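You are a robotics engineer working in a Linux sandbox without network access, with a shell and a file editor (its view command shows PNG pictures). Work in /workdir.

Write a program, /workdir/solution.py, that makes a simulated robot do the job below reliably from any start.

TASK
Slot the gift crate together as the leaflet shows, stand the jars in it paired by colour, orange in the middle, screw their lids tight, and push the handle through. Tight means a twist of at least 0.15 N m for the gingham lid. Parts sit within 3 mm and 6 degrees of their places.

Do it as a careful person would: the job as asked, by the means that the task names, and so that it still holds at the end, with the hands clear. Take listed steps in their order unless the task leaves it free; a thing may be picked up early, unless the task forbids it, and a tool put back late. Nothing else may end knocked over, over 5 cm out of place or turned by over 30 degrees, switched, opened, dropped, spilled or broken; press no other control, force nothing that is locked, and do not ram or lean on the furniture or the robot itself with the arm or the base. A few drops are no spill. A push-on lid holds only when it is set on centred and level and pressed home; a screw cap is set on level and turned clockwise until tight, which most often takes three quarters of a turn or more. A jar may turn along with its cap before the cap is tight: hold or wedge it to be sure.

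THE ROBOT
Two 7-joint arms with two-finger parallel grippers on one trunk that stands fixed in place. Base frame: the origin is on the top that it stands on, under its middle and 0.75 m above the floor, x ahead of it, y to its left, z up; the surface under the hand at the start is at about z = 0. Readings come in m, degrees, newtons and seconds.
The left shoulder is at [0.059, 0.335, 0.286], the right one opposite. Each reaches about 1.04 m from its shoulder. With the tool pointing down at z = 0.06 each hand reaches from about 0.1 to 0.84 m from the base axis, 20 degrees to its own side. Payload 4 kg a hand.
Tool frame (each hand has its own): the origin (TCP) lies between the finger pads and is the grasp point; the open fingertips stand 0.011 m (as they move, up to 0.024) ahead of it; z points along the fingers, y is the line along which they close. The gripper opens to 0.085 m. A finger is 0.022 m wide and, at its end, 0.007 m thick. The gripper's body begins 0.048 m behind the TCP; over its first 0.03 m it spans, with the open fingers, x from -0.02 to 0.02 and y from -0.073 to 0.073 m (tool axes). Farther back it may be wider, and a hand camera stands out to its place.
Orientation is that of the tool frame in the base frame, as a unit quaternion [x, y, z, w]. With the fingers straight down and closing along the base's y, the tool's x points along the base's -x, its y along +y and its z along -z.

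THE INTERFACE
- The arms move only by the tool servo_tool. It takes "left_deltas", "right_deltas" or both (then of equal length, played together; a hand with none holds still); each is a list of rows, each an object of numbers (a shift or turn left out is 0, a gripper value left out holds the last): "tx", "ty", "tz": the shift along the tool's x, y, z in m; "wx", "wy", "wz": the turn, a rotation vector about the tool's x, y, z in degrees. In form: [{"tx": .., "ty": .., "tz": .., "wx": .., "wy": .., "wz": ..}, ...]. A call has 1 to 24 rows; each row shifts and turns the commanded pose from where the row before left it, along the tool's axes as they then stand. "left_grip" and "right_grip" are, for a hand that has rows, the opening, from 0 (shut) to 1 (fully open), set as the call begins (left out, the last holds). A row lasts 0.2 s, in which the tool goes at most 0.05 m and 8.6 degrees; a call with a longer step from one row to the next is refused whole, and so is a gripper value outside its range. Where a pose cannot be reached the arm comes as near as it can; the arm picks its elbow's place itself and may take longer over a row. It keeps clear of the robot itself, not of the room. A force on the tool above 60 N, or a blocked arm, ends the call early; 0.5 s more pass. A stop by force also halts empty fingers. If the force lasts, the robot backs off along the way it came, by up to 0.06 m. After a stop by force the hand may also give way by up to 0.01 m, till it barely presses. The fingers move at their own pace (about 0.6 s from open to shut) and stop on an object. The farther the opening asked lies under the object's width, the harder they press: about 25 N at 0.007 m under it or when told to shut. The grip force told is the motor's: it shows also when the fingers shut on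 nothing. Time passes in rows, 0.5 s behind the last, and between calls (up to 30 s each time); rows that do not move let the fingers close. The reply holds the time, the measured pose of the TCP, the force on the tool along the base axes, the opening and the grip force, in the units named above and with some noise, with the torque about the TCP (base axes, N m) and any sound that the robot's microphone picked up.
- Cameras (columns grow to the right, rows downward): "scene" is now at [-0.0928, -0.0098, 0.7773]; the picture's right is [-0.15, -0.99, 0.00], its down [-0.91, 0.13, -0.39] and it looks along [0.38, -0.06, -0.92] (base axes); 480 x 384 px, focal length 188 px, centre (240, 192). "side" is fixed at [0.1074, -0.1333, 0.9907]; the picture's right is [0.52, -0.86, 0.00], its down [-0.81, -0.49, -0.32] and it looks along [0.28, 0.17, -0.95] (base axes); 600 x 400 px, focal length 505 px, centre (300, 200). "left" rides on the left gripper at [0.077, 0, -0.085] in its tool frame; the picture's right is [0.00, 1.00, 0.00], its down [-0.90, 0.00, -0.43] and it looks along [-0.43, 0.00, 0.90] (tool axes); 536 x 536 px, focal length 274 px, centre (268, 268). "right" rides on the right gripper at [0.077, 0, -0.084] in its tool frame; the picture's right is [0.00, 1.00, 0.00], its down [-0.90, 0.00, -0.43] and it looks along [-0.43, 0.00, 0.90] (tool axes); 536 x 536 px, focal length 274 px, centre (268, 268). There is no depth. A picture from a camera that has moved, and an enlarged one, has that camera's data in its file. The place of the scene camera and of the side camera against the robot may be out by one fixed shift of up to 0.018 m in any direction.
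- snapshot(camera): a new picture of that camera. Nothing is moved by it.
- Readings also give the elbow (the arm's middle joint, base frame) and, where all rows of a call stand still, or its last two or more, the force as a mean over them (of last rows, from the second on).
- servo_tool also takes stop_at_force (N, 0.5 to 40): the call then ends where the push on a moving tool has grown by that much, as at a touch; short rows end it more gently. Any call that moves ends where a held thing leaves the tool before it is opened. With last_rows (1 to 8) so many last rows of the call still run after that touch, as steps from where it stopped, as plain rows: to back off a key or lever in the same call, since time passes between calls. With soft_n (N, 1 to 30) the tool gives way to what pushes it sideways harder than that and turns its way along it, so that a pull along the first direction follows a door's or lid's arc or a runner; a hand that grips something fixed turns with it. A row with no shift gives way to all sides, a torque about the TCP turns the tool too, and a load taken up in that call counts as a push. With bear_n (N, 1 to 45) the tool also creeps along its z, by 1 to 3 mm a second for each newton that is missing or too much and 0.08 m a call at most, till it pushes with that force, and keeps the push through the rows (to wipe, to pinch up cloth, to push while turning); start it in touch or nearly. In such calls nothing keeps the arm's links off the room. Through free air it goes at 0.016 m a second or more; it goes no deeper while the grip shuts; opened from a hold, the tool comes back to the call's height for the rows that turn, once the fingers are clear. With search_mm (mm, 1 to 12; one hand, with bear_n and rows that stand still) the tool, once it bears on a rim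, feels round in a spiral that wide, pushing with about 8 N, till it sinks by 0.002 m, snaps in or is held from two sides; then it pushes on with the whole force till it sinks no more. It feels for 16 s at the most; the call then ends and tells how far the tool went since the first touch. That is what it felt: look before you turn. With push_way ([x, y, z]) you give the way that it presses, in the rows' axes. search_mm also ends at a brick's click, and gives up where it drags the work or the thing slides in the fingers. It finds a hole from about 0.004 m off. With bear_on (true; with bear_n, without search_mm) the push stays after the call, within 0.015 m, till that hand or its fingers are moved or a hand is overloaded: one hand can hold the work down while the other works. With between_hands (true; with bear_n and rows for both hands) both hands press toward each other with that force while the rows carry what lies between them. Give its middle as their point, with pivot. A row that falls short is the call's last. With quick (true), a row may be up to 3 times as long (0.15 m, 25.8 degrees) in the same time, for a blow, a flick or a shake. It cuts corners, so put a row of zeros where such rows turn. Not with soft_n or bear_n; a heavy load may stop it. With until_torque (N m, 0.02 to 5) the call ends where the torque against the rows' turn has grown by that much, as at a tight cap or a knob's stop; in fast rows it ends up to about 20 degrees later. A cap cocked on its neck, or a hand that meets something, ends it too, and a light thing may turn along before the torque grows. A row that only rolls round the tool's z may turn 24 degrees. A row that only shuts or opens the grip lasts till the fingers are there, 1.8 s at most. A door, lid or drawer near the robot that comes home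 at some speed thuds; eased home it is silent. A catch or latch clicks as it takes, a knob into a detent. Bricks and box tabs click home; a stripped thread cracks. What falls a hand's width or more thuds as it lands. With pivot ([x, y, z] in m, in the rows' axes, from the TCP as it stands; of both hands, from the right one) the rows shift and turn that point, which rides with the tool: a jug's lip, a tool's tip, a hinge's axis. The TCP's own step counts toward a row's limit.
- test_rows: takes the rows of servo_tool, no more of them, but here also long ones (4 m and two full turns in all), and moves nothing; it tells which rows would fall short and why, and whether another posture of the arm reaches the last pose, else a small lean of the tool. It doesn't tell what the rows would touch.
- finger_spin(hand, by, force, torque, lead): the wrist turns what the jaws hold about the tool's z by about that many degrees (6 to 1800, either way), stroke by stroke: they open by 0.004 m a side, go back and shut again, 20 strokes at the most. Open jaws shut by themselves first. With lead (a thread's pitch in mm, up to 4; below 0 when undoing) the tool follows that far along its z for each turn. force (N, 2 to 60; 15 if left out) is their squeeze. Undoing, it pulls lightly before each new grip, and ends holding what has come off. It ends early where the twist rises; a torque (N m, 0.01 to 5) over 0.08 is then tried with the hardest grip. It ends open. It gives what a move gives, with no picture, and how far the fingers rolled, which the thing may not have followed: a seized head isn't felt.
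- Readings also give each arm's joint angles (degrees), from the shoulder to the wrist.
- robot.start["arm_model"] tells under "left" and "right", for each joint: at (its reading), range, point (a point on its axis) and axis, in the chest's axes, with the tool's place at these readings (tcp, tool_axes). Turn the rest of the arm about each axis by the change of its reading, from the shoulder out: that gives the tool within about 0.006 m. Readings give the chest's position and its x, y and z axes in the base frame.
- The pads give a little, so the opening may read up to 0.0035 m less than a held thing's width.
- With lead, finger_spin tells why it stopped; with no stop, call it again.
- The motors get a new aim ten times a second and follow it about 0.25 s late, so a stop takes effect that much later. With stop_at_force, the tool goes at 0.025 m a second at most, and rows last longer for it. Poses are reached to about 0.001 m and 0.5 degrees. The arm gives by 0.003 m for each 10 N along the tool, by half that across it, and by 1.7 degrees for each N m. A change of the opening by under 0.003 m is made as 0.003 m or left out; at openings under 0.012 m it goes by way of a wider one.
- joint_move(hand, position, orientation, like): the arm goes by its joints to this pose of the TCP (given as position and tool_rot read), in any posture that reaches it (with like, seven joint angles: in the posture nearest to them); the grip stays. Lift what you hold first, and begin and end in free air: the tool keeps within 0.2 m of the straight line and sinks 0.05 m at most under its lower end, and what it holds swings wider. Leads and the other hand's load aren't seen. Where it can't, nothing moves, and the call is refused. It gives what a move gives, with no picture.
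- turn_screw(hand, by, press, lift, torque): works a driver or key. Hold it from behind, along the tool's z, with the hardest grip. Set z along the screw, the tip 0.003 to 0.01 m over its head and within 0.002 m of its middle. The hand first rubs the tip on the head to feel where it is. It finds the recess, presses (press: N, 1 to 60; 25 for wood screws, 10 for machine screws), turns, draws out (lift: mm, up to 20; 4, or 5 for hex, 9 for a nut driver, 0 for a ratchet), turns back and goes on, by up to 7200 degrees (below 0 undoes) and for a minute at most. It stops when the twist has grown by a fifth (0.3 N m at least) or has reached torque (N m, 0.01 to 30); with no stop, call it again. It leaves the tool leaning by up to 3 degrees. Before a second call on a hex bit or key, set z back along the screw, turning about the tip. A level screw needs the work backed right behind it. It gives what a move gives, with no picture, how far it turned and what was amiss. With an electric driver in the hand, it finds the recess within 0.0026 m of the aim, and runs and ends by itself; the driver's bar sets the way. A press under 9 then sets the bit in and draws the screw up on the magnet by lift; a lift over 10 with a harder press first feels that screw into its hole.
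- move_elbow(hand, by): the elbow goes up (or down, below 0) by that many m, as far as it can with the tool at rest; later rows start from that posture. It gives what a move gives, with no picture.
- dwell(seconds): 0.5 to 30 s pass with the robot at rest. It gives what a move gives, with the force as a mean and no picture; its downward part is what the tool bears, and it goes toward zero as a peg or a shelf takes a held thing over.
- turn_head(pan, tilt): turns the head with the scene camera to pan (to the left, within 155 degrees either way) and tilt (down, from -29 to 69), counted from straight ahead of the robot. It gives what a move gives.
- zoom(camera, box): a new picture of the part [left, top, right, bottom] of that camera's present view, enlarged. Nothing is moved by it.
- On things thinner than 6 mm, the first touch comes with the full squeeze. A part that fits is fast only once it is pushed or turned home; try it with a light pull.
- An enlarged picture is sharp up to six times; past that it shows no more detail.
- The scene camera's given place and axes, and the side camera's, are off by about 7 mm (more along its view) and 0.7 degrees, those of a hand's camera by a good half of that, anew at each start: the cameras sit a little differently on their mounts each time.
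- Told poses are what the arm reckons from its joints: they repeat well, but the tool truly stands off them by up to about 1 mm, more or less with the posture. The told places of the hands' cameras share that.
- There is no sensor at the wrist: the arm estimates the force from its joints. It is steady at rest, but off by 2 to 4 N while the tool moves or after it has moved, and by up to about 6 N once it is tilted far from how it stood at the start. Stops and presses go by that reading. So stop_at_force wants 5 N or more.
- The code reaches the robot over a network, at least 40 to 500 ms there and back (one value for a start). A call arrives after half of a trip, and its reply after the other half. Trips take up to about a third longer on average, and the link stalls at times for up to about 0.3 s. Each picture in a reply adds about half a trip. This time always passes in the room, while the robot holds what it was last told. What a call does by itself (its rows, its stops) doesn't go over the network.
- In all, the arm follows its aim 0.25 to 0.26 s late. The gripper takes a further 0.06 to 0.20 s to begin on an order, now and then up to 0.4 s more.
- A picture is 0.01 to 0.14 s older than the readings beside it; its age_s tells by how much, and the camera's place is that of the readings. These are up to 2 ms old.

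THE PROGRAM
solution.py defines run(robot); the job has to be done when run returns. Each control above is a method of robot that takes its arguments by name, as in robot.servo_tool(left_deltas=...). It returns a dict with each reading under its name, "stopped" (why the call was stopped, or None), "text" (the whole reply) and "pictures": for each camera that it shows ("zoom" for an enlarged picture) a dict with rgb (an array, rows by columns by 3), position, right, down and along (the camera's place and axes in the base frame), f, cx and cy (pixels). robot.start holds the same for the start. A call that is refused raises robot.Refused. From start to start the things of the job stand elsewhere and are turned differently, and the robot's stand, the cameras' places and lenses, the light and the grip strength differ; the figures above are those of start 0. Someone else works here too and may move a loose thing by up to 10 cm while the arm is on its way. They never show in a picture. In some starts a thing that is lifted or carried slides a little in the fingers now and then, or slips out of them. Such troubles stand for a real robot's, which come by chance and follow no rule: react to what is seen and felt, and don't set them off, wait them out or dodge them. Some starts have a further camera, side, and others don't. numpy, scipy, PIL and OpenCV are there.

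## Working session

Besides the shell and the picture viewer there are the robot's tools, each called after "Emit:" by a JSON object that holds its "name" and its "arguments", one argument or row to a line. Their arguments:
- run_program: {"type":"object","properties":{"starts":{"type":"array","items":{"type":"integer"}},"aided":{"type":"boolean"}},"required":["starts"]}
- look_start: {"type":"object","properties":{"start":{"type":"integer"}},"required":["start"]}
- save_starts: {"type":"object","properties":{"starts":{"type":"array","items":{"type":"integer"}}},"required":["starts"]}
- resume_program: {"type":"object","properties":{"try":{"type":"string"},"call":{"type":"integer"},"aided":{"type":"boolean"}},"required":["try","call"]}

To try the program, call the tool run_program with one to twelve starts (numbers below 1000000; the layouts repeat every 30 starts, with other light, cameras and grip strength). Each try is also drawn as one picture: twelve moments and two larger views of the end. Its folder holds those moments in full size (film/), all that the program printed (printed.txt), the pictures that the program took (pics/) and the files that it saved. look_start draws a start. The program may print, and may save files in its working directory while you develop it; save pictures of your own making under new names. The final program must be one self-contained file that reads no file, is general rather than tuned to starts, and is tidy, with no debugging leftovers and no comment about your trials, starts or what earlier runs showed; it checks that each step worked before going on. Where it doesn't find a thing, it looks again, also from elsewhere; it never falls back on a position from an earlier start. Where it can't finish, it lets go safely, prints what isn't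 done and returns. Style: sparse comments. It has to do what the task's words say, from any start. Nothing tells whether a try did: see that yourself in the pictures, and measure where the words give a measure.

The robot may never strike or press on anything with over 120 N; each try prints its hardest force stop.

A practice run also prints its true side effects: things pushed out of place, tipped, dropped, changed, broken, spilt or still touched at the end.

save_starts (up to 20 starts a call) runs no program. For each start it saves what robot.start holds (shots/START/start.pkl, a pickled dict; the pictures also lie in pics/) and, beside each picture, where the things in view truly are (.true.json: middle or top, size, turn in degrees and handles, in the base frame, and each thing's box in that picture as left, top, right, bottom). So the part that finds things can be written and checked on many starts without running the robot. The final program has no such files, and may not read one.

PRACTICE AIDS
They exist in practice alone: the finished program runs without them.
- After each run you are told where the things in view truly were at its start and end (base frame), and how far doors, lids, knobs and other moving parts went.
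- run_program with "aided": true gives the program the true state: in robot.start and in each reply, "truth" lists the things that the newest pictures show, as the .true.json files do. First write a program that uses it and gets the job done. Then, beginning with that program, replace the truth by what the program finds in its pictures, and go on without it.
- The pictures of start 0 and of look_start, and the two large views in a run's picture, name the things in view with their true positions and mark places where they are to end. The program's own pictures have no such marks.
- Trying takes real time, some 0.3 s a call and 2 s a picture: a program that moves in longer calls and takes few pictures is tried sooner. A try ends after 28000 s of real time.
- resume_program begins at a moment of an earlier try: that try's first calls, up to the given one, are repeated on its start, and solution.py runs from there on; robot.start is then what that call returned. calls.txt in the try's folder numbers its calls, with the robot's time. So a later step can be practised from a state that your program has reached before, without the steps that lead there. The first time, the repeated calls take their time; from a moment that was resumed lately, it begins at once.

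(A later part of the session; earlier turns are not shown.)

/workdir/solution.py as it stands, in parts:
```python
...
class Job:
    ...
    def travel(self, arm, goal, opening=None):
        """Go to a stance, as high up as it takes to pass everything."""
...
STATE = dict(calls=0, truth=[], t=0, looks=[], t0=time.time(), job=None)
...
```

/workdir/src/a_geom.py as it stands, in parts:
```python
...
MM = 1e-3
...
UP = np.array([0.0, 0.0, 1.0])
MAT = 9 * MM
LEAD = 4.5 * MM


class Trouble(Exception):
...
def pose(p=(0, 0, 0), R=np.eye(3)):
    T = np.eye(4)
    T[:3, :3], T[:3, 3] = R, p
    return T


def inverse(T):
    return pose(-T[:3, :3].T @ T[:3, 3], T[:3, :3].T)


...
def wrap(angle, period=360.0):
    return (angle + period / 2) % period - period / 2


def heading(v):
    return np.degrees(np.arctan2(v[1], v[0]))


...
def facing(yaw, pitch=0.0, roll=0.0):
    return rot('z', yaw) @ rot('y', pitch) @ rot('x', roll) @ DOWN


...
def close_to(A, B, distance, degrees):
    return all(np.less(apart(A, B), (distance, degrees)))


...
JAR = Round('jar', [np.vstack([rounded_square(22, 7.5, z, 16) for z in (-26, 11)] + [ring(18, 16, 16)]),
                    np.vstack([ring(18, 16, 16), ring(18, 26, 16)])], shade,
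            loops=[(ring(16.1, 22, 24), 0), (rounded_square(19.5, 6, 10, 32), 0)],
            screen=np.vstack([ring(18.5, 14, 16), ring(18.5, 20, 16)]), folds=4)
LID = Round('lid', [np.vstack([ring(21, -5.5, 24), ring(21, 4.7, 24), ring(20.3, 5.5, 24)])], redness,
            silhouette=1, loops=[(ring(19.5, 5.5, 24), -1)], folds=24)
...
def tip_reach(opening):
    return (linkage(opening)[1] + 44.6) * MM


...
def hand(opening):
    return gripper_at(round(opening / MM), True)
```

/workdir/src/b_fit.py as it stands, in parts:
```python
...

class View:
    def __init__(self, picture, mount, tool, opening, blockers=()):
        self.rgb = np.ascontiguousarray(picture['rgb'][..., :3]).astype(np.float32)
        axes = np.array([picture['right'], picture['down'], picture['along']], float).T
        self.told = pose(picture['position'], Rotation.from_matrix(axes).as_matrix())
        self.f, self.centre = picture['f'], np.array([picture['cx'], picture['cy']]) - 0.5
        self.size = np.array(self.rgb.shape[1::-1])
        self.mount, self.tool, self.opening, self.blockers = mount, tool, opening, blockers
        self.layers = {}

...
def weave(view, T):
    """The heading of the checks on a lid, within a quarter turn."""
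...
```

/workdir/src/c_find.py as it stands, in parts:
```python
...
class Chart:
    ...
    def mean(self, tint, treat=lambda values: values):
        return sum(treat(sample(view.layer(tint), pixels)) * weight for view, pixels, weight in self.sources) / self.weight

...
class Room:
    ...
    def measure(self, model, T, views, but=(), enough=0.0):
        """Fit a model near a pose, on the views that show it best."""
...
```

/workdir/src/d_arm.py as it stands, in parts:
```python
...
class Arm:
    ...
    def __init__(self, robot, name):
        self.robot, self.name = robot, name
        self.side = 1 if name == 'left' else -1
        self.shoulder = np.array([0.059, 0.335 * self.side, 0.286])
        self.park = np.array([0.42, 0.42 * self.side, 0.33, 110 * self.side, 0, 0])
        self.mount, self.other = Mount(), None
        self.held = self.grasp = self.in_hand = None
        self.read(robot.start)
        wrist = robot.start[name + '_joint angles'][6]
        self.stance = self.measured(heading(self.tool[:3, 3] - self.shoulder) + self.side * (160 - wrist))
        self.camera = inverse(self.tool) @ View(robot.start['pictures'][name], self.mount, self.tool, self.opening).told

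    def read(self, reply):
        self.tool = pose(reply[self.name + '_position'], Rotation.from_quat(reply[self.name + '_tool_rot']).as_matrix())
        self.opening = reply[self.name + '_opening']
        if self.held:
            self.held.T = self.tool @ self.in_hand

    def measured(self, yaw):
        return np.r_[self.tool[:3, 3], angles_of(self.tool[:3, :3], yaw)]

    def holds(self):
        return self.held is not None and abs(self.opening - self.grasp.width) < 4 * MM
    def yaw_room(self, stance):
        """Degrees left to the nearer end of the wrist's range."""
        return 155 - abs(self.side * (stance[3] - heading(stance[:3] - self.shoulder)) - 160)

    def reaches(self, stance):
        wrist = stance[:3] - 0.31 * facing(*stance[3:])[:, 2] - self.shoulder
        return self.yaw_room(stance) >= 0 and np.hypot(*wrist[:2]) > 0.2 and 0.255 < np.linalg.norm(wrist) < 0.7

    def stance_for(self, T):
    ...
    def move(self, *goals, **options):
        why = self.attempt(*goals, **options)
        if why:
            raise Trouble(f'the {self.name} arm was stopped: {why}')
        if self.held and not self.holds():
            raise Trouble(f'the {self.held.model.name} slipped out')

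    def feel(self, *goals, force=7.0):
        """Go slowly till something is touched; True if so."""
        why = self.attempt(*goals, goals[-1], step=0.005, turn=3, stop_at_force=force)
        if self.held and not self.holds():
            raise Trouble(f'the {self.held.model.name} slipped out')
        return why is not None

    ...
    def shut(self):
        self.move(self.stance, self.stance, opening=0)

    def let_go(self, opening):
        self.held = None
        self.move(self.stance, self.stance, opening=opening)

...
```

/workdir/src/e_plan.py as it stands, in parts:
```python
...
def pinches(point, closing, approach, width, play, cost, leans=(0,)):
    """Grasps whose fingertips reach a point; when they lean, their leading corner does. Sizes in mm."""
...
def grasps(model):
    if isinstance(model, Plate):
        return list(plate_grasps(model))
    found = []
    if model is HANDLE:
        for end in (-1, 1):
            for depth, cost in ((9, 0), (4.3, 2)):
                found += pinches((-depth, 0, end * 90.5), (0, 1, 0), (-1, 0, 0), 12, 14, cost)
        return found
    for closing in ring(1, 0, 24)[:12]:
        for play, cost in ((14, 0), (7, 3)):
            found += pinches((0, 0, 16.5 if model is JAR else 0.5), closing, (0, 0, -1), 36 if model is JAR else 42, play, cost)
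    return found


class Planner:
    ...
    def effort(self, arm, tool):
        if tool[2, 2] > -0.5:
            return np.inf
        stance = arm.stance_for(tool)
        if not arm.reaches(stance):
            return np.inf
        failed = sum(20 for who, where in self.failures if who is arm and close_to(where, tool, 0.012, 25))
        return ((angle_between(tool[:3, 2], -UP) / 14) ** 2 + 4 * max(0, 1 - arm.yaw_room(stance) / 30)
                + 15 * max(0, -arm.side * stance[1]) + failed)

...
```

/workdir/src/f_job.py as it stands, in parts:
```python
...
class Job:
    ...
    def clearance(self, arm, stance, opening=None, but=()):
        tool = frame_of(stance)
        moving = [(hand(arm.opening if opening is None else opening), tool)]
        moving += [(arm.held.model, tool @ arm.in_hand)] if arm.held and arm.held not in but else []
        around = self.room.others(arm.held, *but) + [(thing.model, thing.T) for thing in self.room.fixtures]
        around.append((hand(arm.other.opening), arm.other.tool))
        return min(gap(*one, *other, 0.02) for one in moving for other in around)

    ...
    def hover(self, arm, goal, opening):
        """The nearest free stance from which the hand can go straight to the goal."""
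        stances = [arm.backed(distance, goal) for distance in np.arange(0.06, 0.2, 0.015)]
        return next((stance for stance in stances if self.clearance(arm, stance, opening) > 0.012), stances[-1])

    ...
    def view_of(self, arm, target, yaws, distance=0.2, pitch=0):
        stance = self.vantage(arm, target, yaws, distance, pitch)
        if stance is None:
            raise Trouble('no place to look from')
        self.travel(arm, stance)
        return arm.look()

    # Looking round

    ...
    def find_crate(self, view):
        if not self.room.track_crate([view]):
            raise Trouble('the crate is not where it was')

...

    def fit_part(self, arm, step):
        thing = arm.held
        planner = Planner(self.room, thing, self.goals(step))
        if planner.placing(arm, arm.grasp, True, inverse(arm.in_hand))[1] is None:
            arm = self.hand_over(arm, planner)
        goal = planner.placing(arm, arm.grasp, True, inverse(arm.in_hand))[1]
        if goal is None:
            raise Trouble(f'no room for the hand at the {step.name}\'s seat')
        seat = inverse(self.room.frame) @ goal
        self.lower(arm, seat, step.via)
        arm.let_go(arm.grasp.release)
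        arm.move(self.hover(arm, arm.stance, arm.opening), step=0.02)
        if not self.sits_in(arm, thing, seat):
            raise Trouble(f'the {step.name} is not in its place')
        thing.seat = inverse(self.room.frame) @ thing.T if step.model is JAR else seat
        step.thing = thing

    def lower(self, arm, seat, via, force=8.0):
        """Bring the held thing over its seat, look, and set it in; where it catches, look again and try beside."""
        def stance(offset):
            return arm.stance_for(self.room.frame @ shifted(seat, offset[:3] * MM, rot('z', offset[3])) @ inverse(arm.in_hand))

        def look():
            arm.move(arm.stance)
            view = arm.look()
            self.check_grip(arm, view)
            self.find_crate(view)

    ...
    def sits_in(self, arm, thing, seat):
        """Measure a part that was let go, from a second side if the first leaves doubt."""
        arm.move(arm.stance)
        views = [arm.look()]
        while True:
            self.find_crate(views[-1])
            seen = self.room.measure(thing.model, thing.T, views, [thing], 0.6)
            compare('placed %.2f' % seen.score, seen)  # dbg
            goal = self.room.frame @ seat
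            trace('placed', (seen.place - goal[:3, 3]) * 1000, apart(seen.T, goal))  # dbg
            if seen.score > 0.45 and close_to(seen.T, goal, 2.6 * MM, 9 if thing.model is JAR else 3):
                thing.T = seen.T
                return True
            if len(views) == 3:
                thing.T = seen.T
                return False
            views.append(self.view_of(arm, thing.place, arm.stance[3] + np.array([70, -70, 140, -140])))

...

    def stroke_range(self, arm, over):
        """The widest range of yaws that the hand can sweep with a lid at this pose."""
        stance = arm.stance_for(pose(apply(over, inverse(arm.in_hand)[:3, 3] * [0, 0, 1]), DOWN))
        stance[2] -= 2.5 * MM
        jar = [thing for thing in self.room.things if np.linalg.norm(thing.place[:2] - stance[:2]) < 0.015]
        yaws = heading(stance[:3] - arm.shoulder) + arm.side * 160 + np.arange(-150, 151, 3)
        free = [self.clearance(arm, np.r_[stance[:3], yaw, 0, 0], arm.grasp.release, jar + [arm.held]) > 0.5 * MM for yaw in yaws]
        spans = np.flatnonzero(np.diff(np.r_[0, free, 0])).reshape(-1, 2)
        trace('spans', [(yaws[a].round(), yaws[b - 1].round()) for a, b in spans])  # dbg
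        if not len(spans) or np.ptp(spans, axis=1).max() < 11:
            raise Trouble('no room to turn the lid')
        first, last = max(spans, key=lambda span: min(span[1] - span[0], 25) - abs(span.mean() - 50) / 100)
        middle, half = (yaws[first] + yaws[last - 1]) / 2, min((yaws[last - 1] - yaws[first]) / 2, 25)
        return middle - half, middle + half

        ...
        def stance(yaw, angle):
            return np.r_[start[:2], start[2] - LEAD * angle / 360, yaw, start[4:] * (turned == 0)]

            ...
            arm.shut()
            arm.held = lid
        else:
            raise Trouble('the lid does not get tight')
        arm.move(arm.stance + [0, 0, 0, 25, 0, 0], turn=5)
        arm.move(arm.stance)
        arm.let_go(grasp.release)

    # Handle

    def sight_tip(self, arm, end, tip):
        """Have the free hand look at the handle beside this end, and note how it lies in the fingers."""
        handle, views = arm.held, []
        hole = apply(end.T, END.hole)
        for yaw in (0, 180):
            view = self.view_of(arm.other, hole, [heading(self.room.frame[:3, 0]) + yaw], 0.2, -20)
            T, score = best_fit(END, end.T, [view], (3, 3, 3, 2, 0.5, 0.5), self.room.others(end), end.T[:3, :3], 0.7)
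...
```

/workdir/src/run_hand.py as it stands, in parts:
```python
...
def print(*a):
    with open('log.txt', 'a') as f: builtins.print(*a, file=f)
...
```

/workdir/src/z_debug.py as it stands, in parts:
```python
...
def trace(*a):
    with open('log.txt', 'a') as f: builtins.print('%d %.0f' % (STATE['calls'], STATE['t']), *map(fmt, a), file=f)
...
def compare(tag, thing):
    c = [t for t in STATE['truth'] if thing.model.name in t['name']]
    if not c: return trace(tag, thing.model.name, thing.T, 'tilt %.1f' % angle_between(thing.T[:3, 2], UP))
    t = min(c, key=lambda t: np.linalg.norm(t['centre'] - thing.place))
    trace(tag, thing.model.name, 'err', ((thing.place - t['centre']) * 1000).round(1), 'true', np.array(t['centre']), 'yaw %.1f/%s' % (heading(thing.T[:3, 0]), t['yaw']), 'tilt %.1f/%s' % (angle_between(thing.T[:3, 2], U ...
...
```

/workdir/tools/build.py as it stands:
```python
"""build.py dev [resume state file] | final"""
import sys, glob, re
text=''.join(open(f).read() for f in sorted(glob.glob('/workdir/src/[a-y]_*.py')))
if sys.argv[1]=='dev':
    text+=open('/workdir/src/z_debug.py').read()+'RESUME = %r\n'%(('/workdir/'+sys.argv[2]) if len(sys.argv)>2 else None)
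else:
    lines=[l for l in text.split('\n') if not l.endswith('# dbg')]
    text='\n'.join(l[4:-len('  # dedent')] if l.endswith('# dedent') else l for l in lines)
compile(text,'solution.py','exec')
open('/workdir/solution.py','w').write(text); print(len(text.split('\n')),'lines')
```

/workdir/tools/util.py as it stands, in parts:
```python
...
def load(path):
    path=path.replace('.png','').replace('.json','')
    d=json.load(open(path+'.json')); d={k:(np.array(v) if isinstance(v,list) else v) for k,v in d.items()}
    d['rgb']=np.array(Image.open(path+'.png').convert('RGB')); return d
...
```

```bash
cd /workdir; cat src/run_hand.py; python3 - <<'E'
import pickle,numpy as np
s=pickle.load(open('shots/4/start.pkl','rb'))
m=s['arm_model']['right']
print(m if not isinstance(m,dict) else {k:v for k,v in m.items()})
E
python3 tools/build.py dev; cat >> solution.py <<'E'
def run(robot):
    job=Job(robot); arm=job.arms[1]; STATE['job']=job
    job.travel(arm,arm.park,0.085)
    for yaw in (-90,-180,-20):
        job.travel(arm,np.array([0.33,-0.33,0.15,yaw,0,0]))
        for z in (0.04,0.075):
          for x in (0.31,0.3,0.29,0.28,0.27,0.26):
            rows=arm.rows([np.array([x,-0.33,0.15,yaw,0,0]),np.array([x,-0.33,z,yaw,0,0])],0.05,30)[1]
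            t=robot.test_rows(right_deltas=rows)['text']
            print(yaw,z,x,t[:330] if 'fall short' in t else 'ok')
E
```

```text
import builtins, time, pickle
def print(*a):
    with open('log.txt', 'a') as f: builtins.print(*a, file=f)
np.set_printoptions(precision=4, suppress=True, linewidth=170)
def run(robot):
    L, R = Arm(robot, 'left'), Arm(robot, 'right')
    out = []
    def shot(tag, why):
        r = robot.dwell(seconds=0.5); L.read(r); R.read(r)
        print(tag, why, L.tool[:3, 3], r['left_joint angles'], R.tool[:3, 3], r['right_joint angles'])
        L.look(); R.look(); out.append((L.tool, L.opening, R.tool, R.opening))
    shot('a', (R.move([0.42, -0.12, 0.25, -180, 0, 0], opening=0.047), L.move([0.34, 0.10, 0.33, 180, 0, 0], [0.40, 0.08, 0.33, 180, 0, 80])))
    shot('b', (R.move([0.42, -0.12, 0.25, -90, 0, 0], opening=0.016),))
    shot('c', (L.move([0.40, 0.10, 0.25, 180, 0, 45], opening=0.03), R.move([0.42, -0.12, 0.25, -180, 0, -45])))
    shot('d', (L.move([0.425, 0.0, 0.22, 180, 0, 45]), R.move([0.375, -0.05, 0.27, -180, 0, -45]), R.move([0.375, -0.0, 0.22, -180, 0, -45])))
    shot('e', (R.move([0.375, -0.1, 0.30, -180, 0, -45], [0.375, -0.2, 0.30, -90, 0, 0], [0.375, -0.1, 0.30, 0, 0, 45], [0.375, 0, 0.22, 0, 0, 45]),))
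    pickle.dump(out, open('hands.pkl', 'wb'))
{'at': [-37.74, 27.38, -70.0, 84.95, 25.77, 85.39, 147.73], 'range': [[-175.0, 175.0], [-126.0, 126.0], [-175.0, 175.0], [2.0, 145.0], [-175.0, 175.0], [-117.0, 117.0], [-175.0, 175.0]], 'point': [[0.06, -0.33, -0.1283], [0.0567, -0.3343, 0.0], [0.1293, -0.3985, 0.1868], [0.203, -0.4528, 0.3764], [0.3761, -0.3372, 0.3628], [0.4654, -0.2809, 0.3545], [0.4657, -0.2808, 0.187]], 'axis': [[0.0, 0.0, 1.0], [0.612, 0.7908, 0.0], [-0.3637, 0.2815, -0.888], [-0.4505, 0.7812, 0.4322], [-0.8442, -0.5303, 0.0786], [-0.532, 0.8467, -0.0013], [-0.0022, 0.0002, 1.0]], 'slides': [False, False, False, False, False, False, False], 'tcp': [0.466, -0.2808, 0.045], 'tool_axes': [[-1.0, 0.0022, -0.0022], [0.0022, 1.0, -0.0002], [0.0022, -0.0002, -1.0]]}
1763 lines
```

Emit:
{"name": "run_program", "arguments": {
  "starts": [4],
  "aided": true
}}

```text
start 4: the program ran to its end; ended at 29 s after 40 calls; force stops 0; side effects: none; picture: runs/014_start4/film.png
truly, at the start (base frame, m): crate end middle [0.348, 0.22, 0.072], turned -90.0 degrees; crate side middle [0.515, 0.27, 0.028], turned -90.0 degrees; short divider middle [0.455, 0.07, 0.024], turned -90.0 degrees; crate end middle [0.292, 0.22, 0.072], turned -90.0 degrees; crate side middle [0.463, 0.27, 0.028], turned -90.0 degrees; short divider middle [0.455, -0.07, 0.024], turned -90.0 degrees; long divider middle [0.408, 0.27, 0.024], turned -90.0 degrees; little cherry jam jar middle [0.513, -0.17, 0.035], turned -90.0 degrees; little cherry jam jar middle [0.437, -0.25, 0.035], turned -90.0 degrees; little apricot jam jar middle [0.533, -0.238, 0.035], turned -67.0 degrees; little apricot jam jar middle [0.437, -0.33, 0.035], turned -90.0 degrees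; little grape jam jar middle [0.513, -0.33, 0.035], turned -90.0 degrees; little grape jam jar middle [0.437, -0.17, 0.035], turned -90.0 degrees; crate handle middle [0.515, 0.0, 0.023], turned 0.0 degrees; gingham lid middle [0.36, -0.155, 0.015], turned -143.0 degrees; gingham lid middle [0.196, -0.176, 0.006], turned 12.0 degrees
truly, at the end (base frame, m): crate end middle [0.348, 0.22, 0.072], turned -90.0 degrees; crate side middle [0.515, 0.27, 0.028], turned -90.0 degrees; short divider middle [0.455, 0.07, 0.024], turned -90.0 degrees; crate end middle [0.292, 0.22, 0.072], turned -90.0 degrees; crate side middle [0.463, 0.27, 0.028], turned -90.0 degrees; short divider middle [0.455, -0.07, 0.024], turned -90.0 degrees; long divider middle [0.408, 0.27, 0.024], turned -90.0 degrees; little cherry jam jar middle [0.513, -0.17, 0.035], turned -90.0 degrees; little cherry jam jar middle [0.437, -0.25, 0.035], turned -90.0 degrees; little apricot jam jar middle [0.533, -0.238, 0.035], turned -67.0 degrees; little apricot jam jar middle [0.437, -0.33, 0.035], turned -90.0 degrees; little grape jam jar middle [0.513, -0.33, 0.035], turned -90.0 degrees; little grape jam jar middle [0.437, -0.17, 0.035], turned -90.0 degrees; crate handle middle [0.515, 0.0, 0.023], turned 0.0 degrees; gingham lid middle [0.36, -0.155, 0.015], turned -143.0 degrees; gingham lid middle [0.196, -0.176, 0.006], turned 12.0 degrees
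pose from here; it does with the tool turned by [0.0, 15.0, 0.0] degrees about the base axes)
-180 0.04 0.31 ok
-180 0.04 0.3 ok
-180 0.04 0.29 ok
-180 0.04 0.28 right hand would fall short: row 4 (row 4: joint 4 at its end (1 is at the shoulder); short by 0.022 m and 0.0 degrees; no clear posture reaches the last pose from here; it does with the tool turned by [15.0, 0.0, 0.0] degrees about the base axes)
-180 0.04 0.27 right hand would fall short: row 4, 5 (row 4: joint 4 at its end (1 is at the shoulder); short by 0.009 m and 0.0 degrees; no clear posture reaches the last pose from here; it does with the tool turned by [-11.0, 11.0, 0.0] degrees about the base axes)
-180 0.04 0.26 right hand would fall short: row 4, 5 (row 4: joint 4 at its end (1 is at the shoulder); short by 0.023 m and 0.0 degrees; no clear posture reaches the last pose from here; it does with the tool turned by [-11.0, 11.0, 0.0] degrees about the base axes)
-180 0.075 0.31 ok
-180 0.075 0.3 ok
-180 0.075 0.29 ok
-180 0.075 0.28 ok
-180 0.075 0.27 ok
-180 0.075 0.26 right hand would fall short: row 4 (row 4: joint 4 at its end (1 is at the shoulder); short by 0.026 m and 0.0 degrees; no clear posture reaches the last pose from here; it does with the tool turned by [15.0, 0.0, 0.0] degrees about the base axes)
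-20 0.04 0.31 ok
-20 0.04 0.3 ok
-20 0.04 0.29 ok
-20 0.04 0.28 right hand would fall short: row 4 (row 4: joint 4 at its end (1 is at the shoulder); short by 0.02 m and 0.0 degrees; no clear posture reaches the last pose from here; it does with the tool turned by [-14.0, 5.0, 0.0] degrees about the base axes)
-20 0.04 0.27 right hand would fall short: row 4, 5 (row 4: joint 4 at its end (1 is at the shoulder); short by 0.006 m and 0.0 degrees; no clear posture reaches the last pose from here; it does with the tool turned by [-14.0, 5.0, 0.0] degrees about the base axes)
-20 0.04 0.26 right hand would fall short: row 4, 5 (row 4: joint 4 at its end (1 is at the shoulder); short by 0.023 m and 0.0 degrees; no clear posture reaches the last pose from here; it does with the tool turned by [-14.0, 5.0, 0.0] degrees about the base axes)
-20 0.075 0.31 ok
-20 0.075 0.3 ok
-20 0.075 0.29 ok
-20 0.075 0.28 ok
-20 0.075 0.27 ok
-20 0.075 0.26 right hand would fall short: row 4 (row 4: joint 4 at its end (1 is at the shoulder); short by 0.02 m and 0.0 degrees; no clear posture reaches the last pose from here; it does with the tool turned by [-14.0, 5.0, 0.0] degrees about the base axes)
```

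```bash
cd /workdir; python3 - <<'E'
import re
def sub(f,a,b,n=1):
    s=open(f).read(); assert s.count(a)>=1,(f,a); open(f,'w').write(s.replace(a,b) if n==0 else s.replace(a,b,n))
sub('src/d_arm.py','''    def reaches(self, stance):
        wrist = stance[:3] - 0.31 * facing(*stance[3:])[:, 2] - self.shoulder
        return self.yaw_room(stance) >= 0 and np.hypot(*wrist[:2]) > 0.2 and 0.255 < np.linalg.norm(wrist) < 0.7
''','''    def reaches(self, stance, margin=0.02):
        wrist = stance[:3] - 0.31 * facing(*stance[3:])[:, 2] - self.shoulder
        return self.yaw_room(stance) >= 0 and np.hypot(*wrist[:2]) > 0.18 + margin and 0.233 + margin < np.linalg.norm(wrist) < 0.7
''')
sub('src/e_plan.py','''        if not arm.reaches(stance):
            return np.inf
        failed''','''        if not arm.reaches(stance, 0):
            return np.inf
        failed''')
sub('src/e_plan.py','''                + 15 * max(0, -arm.side * stance[1]) + failed)''','''                + 15 * max(0, -arm.side * stance[1]) + 8 * (not arm.reaches(stance, 0.01)) + failed)''')
sub('src/e_plan.py','''            found += pinches((0, 0, 16.5 if model is JAR else 0.5), closing, (0, 0, -1), 36 if model is JAR else 42, play, cost)
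''','''            depth, width = (16.5, 36) if model is JAR else (0.5, 42)
            found += pinches((0, 0, depth), closing, (0, 0, -1), width, play, cost)
            found += pinches((0, 0, depth - 1.5), closing, (0, 0, -1), width, play, cost + 3, (-9, 9))
''')
E
mkdir -p tools; cat > tools/ed.py <<'E'
def sub(f,a,b,n=1):
    f='/workdir/src/'+f
    s=open(f).read(); assert s.count(a)>=1,(f,a); assert n==0 or s.count(a)==1,('many',f,a); open(f,'w').write(s.replace(a,b))
E
python3 tools/build.py dev; time python3 tools/t1.py 30 2>&1 | tail -12
```

```text
1765 lines
spans ((-263 37))
plan lid 1.726 (right [  0.3548  -0.3172   0.0377 -78.8092   1.7275  -0.0243] 0.056)
   put 1.0 [   0.3123   -0.0005    0.0965 -134.9589   -0.        0.    ] 0.6s
spans ((-257 43))
plan lid 2.29 (right [ 0.1939 -0.1184  0.0303 21.3453 -1.8089 -0.0855] 0.056)
   put 2.2 [   0.3684   -0.0564    0.0965 -104.9589   -0.        0.    ] 0.7s
spans ((-268 -265) (-124 -85))
plan lid 9.391 (right [   0.2776   -0.3355    0.0367 -146.9322   -4.241     0.5842] 0.056)
   put 3.4 [   0.3087   -0.0501    0.0964 -239.9589   -9.        0.    ] 0.4s
spans ((-262 -235) (-97 -55))
plan handle 7.926 (right [  0.5149  -0.0911   0.0401 -89.8525  -0.103   -0.    ] 0.026)
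   put 7.6 [  0.3404  -0.102    0.1367 -89.9589   0.       0.    ] 0.2s
real	0m57.789s
user	0m57.380s
sys	0m1.156s
```

```bash
cd /workdir; python3 - <<'E'
import sys; sys.path.insert(0,'tools')
from ed import sub
s=open('src/f_job.py').read()
a=s.index('    def stroke_range'); b=s.index('    # Handle')
new='''    def stroke_range(self, arm, place, but):
        """The yaws between which the open hand can sweep round a lid, with the tool at this place."""
        yaws = heading(place - arm.shoulder) + arm.side * 160 + np.arange(-150, 151, 3)
        free = [self.clearance(arm, np.r_[place, yaw, 0, 0], LID_RELEASE, but) > 0.5 * MM for yaw in yaws]
        spans = np.flatnonzero(np.diff(np.r_[0, free, 0])).reshape(-1, 2)
        trace('spans', [(yaws[a].round(), yaws[b - 1].round()) for a, b in spans])  # dbg
        if not len(spans) or np.ptp(spans, axis=1).max() < 11:
            raise Trouble('no room to turn the lid')
        first, last = max(spans, key=lambda span: min(span[1] - span[0], 25) - abs(span.mean() - 50) / 100)
        middle, half = (yaws[first] + yaws[last - 1]) / 2, min((yaws[last - 1] - yaws[first]) / 2 - 2, 25)
        return middle - half, middle + half

    def fit_lid(self, arm, step):
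        lid = arm.held
        jar = min((s.thing for s in self.steps if s.model is JAR), key=lambda jar: np.linalg.norm(jar.seat[:2, 3] - step.seat[:2, 3]))
        step.seat[:2, 3] = jar.seat[:2, 3]
        arm = self.set_in(arm, step, force=5.5)
        place = lid.place.copy()
        place[2] = (self.room.frame @ step.seat)[2, 3] + 0.5 * MM + tip_reach(LID_WIDTH)
        low, high = self.stroke_range(arm, place - LEAD / 2 * UP, [lid, jar])
        self.travel(arm, np.r_[place + 0.03 * UP, high, 0, 0], LID_WIDTH + 0.009)
        if arm.feel(np.r_[place, high, 0, 0]) and arm.tool[2, 3] > place[2] + 1 * MM:
            raise Trouble('the fingers do not get round the lid')
        self.screw(arm, lid, low, high)
        arm.move(self.hover(arm, arm.stance, arm.opening), step=0.02)
        arm.move(arm.stance)
        view = arm.look()
        self.find_crate(view)
        seen = self.room.measure(LID, lid.T, [view], [lid, jar], 0.6)
        compare('screwed %.2f' % seen.score, seen); compare('jar', jar)  # dbg
        lid.T = seen.T
        lid.seat = inverse(self.room.frame) @ lid.T
        step.thing = lid

    def screw(self, arm, lid, low, high):
        """Turn the lid stroke by stroke till the jar is wedged and the fingers slip round it, then ease the jar back."""
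        start, turned = arm.stance[:3], 0.0

        def stance(yaw, angle):
            return np.r_[start - UP * LEAD * min(angle, 210) / 360, yaw, 0, 0]

        def checks():
            angle = weave(arm.look(), lid.T)
            if angle is None or not -3.5 * MM < arm.opening - LID_WIDTH < 2 * MM:
                raise Trouble('the lid is not between the fingers')
            return angle

        arm.shut()
        before, span = checks(), high - low
        for _ in range(20):
            arm.move(*[stance(low, turned + span)] * 3, turn=5)
            now = checks()
            went = span / 2 + wrap(before - now - span / 2, 90)
            before, turned = now, turned + went
            trace('stroke', span, went, turned, arm.opening); compare('stroke', lid)  # dbg
            if went < 8:
                break
            arm.let_go(LID_RELEASE)
            arm.move(*[stance(high, turned)] * 2)
            arm.shut()
        else:
            raise Trouble('the lid does not get tight')
        arm.move(*[arm.stance + [0, 0, 0, 25, 0, 0]] * 2, turn=5)
        arm.let_go(LID_RELEASE)

'''
open('src/f_job.py','w').write(s[:a]+new+s[b:])
sub('f_job.py','''    def fit_part(self, arm, step):
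        thing = arm.held
''','''    def fit_part(self, arm, step):
        thing = arm.held
        self.set_in(arm, step)
        thing.seat = inverse(self.room.frame) @ thing.T if step.model is JAR else step.seat
        step.thing = thing

    def set_in(self, arm, step, force=8.0):
        """Put the held thing in its seat, let go and check it. Returns the arm that did it."""
        thing = arm.held
''')
sub('f_job.py','''        self.lower(arm, seat, step.via)
''','''        self.lower(arm, seat, step.via, force)
''')
sub('f_job.py','''        thing.seat = inverse(self.room.frame) @ thing.T if step.model is JAR else seat
        step.thing = thing

    def lower(self, arm, seat, via, force=8.0):''','''        return arm

    def lower(self, arm, seat, via, force):''')
sub('f_job.py',"close_to(seen.T, goal, 2.6 * MM, 9 if thing.model is JAR else 3)","close_to(seen.T, goal, 2.6 * MM, 3 if isinstance(thing.model, Plate) else 9)")
sub('a_geom.py',"LEAD = 4.5 * MM\n","LEAD = 4.5 * MM\nLID_WIDTH, LID_RELEASE = 42 * MM, 48 * MM\n")
E
python3 tools/build.py dev
```

```text
1773 lines
```

Emit:
{"name": "run_program", "arguments": {
  "starts": [4],
  "aided": true
}}

```text
start 4: the program crashed; ended at 13 s after 4 calls; force stops 0; side effects: none; picture: runs/015_start4/film.png
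truly, at the start (base frame, m): crate end middle [0.348, 0.22, 0.072], turned -90.0 degrees; crate side middle [0.515, 0.27, 0.028], turned -90.0 degrees; short divider middle [0.455, 0.07, 0.024], turned -90.0 degrees; crate end middle [0.292, 0.22, 0.072], turned -90.0 degrees; crate side middle [0.463, 0.27, 0.028], turned -90.0 degrees; short divider middle [0.455, -0.07, 0.024], turned -90.0 degrees; long divider middle [0.408, 0.27, 0.024], turned -90.0 degrees; little cherry jam jar middle [0.513, -0.17, 0.035], turned -90.0 degrees; little cherry jam jar middle [0.437, -0.25, 0.035], turned -90.0 degrees; little apricot jam jar middle [0.533, -0.238, 0.035], turned -67.0 degrees; little apricot jam jar middle [0.437, -0.33, 0.035], turned -90.0 degrees; little grape jam jar middle [0.513, -0.33, 0.035], turned -90.0 degrees; little grape jam jar middle [0.437, -0.17, 0.035], turned -90.0 degrees; crate handle middle [0.515, 0.0, 0.023], turned 0.0 degrees; gingham lid middle [0.36, -0.155, 0.015], turned -143.0 degrees; gingham lid middle [0.196, -0.176, 0.006], turned 12.0 degrees
truly, at the end (base frame, m): crate end middle [0.348, 0.22, 0.072], turned -90.0 degrees; crate side middle [0.515, 0.27, 0.028], turned -90.0 degrees; short divider middle [0.455, 0.07, 0.024], turned -90.0 degrees; crate end middle [0.292, 0.22, 0.072], turned -90.0 degrees; crate side middle [0.463, 0.27, 0.028], turned -90.0 degrees; short divider middle [0.455, -0.07, 0.024], turned -90.0 degrees; long divider middle [0.408, 0.27, 0.024], turned -90.0 degrees; little cherry jam jar middle [0.513, -0.17, 0.035], turned -90.0 degrees; little cherry jam jar middle [0.437, -0.25, 0.035], turned -90.0 degrees; little apricot jam jar middle [0.533, -0.238, 0.035], turned -67.0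 degrees; little apricot jam jar middle [0.437, -0.33, 0.035], turned -90.0 degrees; little grape jam jar middle [0.513, -0.33, 0.035], turned -90.0 degrees; little grape jam jar middle [0.437, -0.17, 0.035], turned -90.0 degrees; crate handle middle [0.515, 0.0, 0.023], turned 0.0 degrees; gingham lid middle [0.36, -0.155, 0.015], turned -143.0 degrees; gingham lid middle [0.196, -0.176, 0.006], turned 12.0 degrees
Traceback (most recent call last):
  File "solution.py", line 1769, in run
    plain_run(Spy(robot))
    ~~~~~~~~~^^^^^^^^^^^^
  File "solution.py", line 1699, in run
    job.work()
    ~~~~~~~~^^
  File "solution.py", line 1192, in work
    self.get_bearings()  # dedent
    ~~~~~~~~~~~~~~~~~^^
  File "solution.py", line 1252, in get_bearings
    views, base = [], self.spot_base()
                      ~~~~~~~~~~~~~~^^
  File "solution.py", line 1274, in spot_base
    view = self.view_of(arm, np.array([x, y, MAT]), [arm.side * yaw], 0.34)
  File "solution.py", line 1245, in view_of
    return arm.look()
           ~~~~~~~~^^
  File "solution.py", line 998, in look
    self.read(reply)
    ~~~~~~~~~^^^^^^^
  File "solution.py", line 896, in read
    self.tool = pose(reply[self.name + '_position'], Rotation.from_quat(reply[self.name + '_tool_rot']).as_matrix())
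                     ~~~~~^^^^^^^^^^^^^^^^^^^^^^^^^
KeyError: 'left_position'
```

```bash
cd /workdir; grep -n "def look" -A12 src/dev_motion.py; cat runs/015_start4/calls.txt; cat src/run_survey.py | head -30
```

```text
1 3.9 s servo_tool
2 7.9 s servo_tool
3 12.2 s servo_tool
4 12.6 s snapshot

import builtins, time
def print(*a):
    with open('log.txt', 'a') as f: builtins.print(*a, file=f)
np.set_printoptions(precision=4, suppress=True, linewidth=170)
def run(robot):
    t0 = time.time()
    arms = Arm(robot, 'left'), Arm(robot, 'right')
    t = [t for t in robot.start['truth'] if t['name'] == 'crate handle']
    B = np.array([t[0]['centre'][0] - 0.175 if t else 0.34, 0, 0.021])
    for A in arms:
        A.move([0.42, 0.42 * A.side, 0.33, 60 * A.side, 0, 0], opening=0.085)
    for A in arms:
        s = A.side
        for dx, dy, yaw, pitch, dist in [(0, 0, 10, 0, .27), (0, 0, 90, 0, .27), (0, 0, 180, 25, .32), (0, 0, 180, -15, .28), (0, 0, 270, 0, .27),
                (.19, .08, 200, 0, .33), (.16, .25, 180, 10, .33), (-.04, .27, 180, -5, .33), (.08, .27, 90, 10, .33), (.02, .30, 20, -10, .33)]:
            st = A.aim(B + [dx, dy * s, 0], dist, yaw * s, pitch)
            while np.linalg.norm(st[:2] - A.shoulder) < 0.27: st[0] += 0.01
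            why = A.move(st, rest=2)
            print(A.name, st, A.yaw_room(st), why, (A.tool[:3, 3] - st[:3]) * 1000)
            A.look()
        A.move([0.42, 0.42 * s, 0.33, 60 * s, 0, 0])
    A = arms[1]
    r = robot.test_rows(right_deltas=A.rows(A.stance, np.array([0.15, -0.3, 0.04, -60, 0, 0]), 0.2, 30)); print(r)
    r = robot.test_rows(right_deltas=A.rows(A.stance, np.array([0.35, -0.3, 0.04, -60, 0, 0]), 0.2, 30)); print(r)
    print('real', time.time() - t0)
```

```bash
cd /workdir; python3 - <<'E'
import sys; sys.path.insert(0,'tools')
from ed import sub
sub('d_arm.py','''        self.read(reply)
        self.other.read(reply)
        view = View(reply['pictures'][self.name], self.mount, self.tool, self.opening, [(hand(self.other.opening), self.other.tool)])
''','''        self.stands_at(camera_pose(reply['pictures'][self.name]) @ inverse(self.camera))
        view = View(reply['pictures'][self.name], self.mount, self.tool, self.opening, [(hand(self.other.opening), self.other.tool)])
''')
sub('d_arm.py','''        self.tool = pose(reply[self.name + '_position'], Rotation.from_quat(reply[self.name + '_tool_rot']).as_matrix())
        self.opening = reply[self.name + '_opening']
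        if self.held:
            self.held.T = self.tool @ self.in_hand
''','''        self.opening = reply[self.name + '_opening']
        self.stands_at(pose(reply[self.name + '_position'], Rotation.from_quat(reply[self.name + '_tool_rot']).as_matrix()))

    def stands_at(self, tool):
        self.tool = tool
        if self.held:
            self.held.T = tool @ self.in_hand
''')
sub('d_arm.py',"View(robot.start['pictures'][name], self.mount, self.tool, self.opening).told","camera_pose(robot.start['pictures'][name])")
sub('b_fit.py','''        axes = np.array([picture['right'], picture['down'], picture['along']], float).T
        self.told = pose(picture['position'], Rotation.from_matrix(axes).as_matrix())
''','''        self.told = camera_pose(picture)
''')
sub('b_fit.py','''class View:
''','''def camera_pose(picture):
    axes = np.array([picture['right'], picture['down'], picture['along']], float).T
    return pose(picture['position'], Rotation.from_matrix(axes).as_matrix())


class View:
''')
E
python3 tools/build.py dev; python3 - <<'E'
import pickle,numpy as np
s=pickle.load(open('/workdir/shots/4/start.pkl','rb'))
p=s['pictures']['left']; print({k:v for k,v in p.items() if k!='rgb'}); print(s['left_position'],s['left_tool_rot'])
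E
```

```text
1779 lines
{'position': array([0.2878, 0.0942, 0.4347]), 'right': array([-0.    ,  1.    , -0.0014]), 'down': array([9.023e-01, 6.000e-04, 4.310e-01]), 'along': array([ 0.431 , -0.0012, -0.9023]), 'f': 274.2, 'cx': 268.0, 'cy': 268.0, 'age_s': 0.034}
[0.3643, 0.094, 0.3507] [0.0, 1.0, 0.0, 0.0]
```

Emit:
{"name": "run_program", "arguments": {
  "starts": [4],
  "aided": true
}}

```text
start 4: the program ran to its end; ended at 824 s after 446 calls; force stops 0; side effects: gc cherry2 is still touched; picture: runs/016_start4/film.png
truly, at the start (base frame, m): crate end middle [0.348, 0.22, 0.072], turned -90.0 degrees; crate side middle [0.515, 0.27, 0.028], turned -90.0 degrees; short divider middle [0.455, 0.07, 0.024], turned -90.0 degrees; crate end middle [0.292, 0.22, 0.072], turned -90.0 degrees; crate side middle [0.463, 0.27, 0.028], turned -90.0 degrees; short divider middle [0.455, -0.07, 0.024], turned -90.0 degrees; long divider middle [0.408, 0.27, 0.024], turned -90.0 degrees; little cherry jam jar middle [0.513, -0.17, 0.035], turned -90.0 degrees; little cherry jam jar middle [0.437, -0.25, 0.035], turned -90.0 degrees; little apricot jam jar middle [0.533, -0.238, 0.035], turned -67.0 degrees; little apricot jam jar middle [0.437, -0.33, 0.035], turned -90.0 degrees; little grape jam jar middle [0.513, -0.33, 0.035], turned -90.0 degrees; little grape jam jar middle [0.437, -0.17, 0.035], turned -90.0 degrees; crate handle middle [0.515, 0.0, 0.023], turned 0.0 degrees; gingham lid middle [0.36, -0.155, 0.015], turned -143.0 degrees; gingham lid middle [0.196, -0.176, 0.006], turned 12.0 degrees
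truly, at the end (base frame, m): crate end middle [0.343, -0.081, 0.073], turned 178.0 degrees; crate side middle [0.29, 0.005, 0.04], turned -92.0 degrees; short divider middle [0.348, 0.03, 0.036], turned -6.0 degrees; crate end middle [0.35, 0.087, 0.073], turned 178.0 degrees; crate side middle [0.403, 0.001, 0.04], turned -92.0 degrees; short divider middle [0.346, -0.026, 0.036], turned 178.0 degrees; long divider middle [0.347, 0.003, 0.036], turned 88.0 degrees; little cherry jam jar middle [0.379, 0.06, 0.047], turned -92.0 degrees; little cherry jam jar middle [0.42, -0.419, 0.292], turned 56.0 degrees; little apricot jam jar middle [0.533, -0.238, 0.035], turned -67.0 degrees; little apricot jam jar middle [0.437, -0.33, 0.035], turned -90.0 degrees; little grape jam jar middle [0.513, -0.33, 0.035], turned -90.0 degrees; little grape jam jar middle [0.437, -0.17, 0.035], turned -90.0 degrees; crate handle middle [0.515, 0.0, 0.023], turned 0.0 degrees; gingham lid middle [0.36, -0.155, 0.015], turned -143.0 degrees; gingham lid middle [0.196, -0.176, 0.006], turned 12.0 degrees
cherry jar: the jar catches
cherry jar: the jar catches
cherry jar: the jar catches
cherry jar: the jar slipped out
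cherry jar: the jar was not gripped
cherry jar: the jar catches
cherry jar: the jar can not be brought upright
Stopped: the cherry jar would not go in
Not done: cherry jar, cherry jar, apricot jar, apricot jar, grape jar, grape jar, lid on a cherry jar, lid on a cherry jar, lid on a apricot jar, lid on a apricot jar, lid on a grape jar, lid on a grape jar, handle
```

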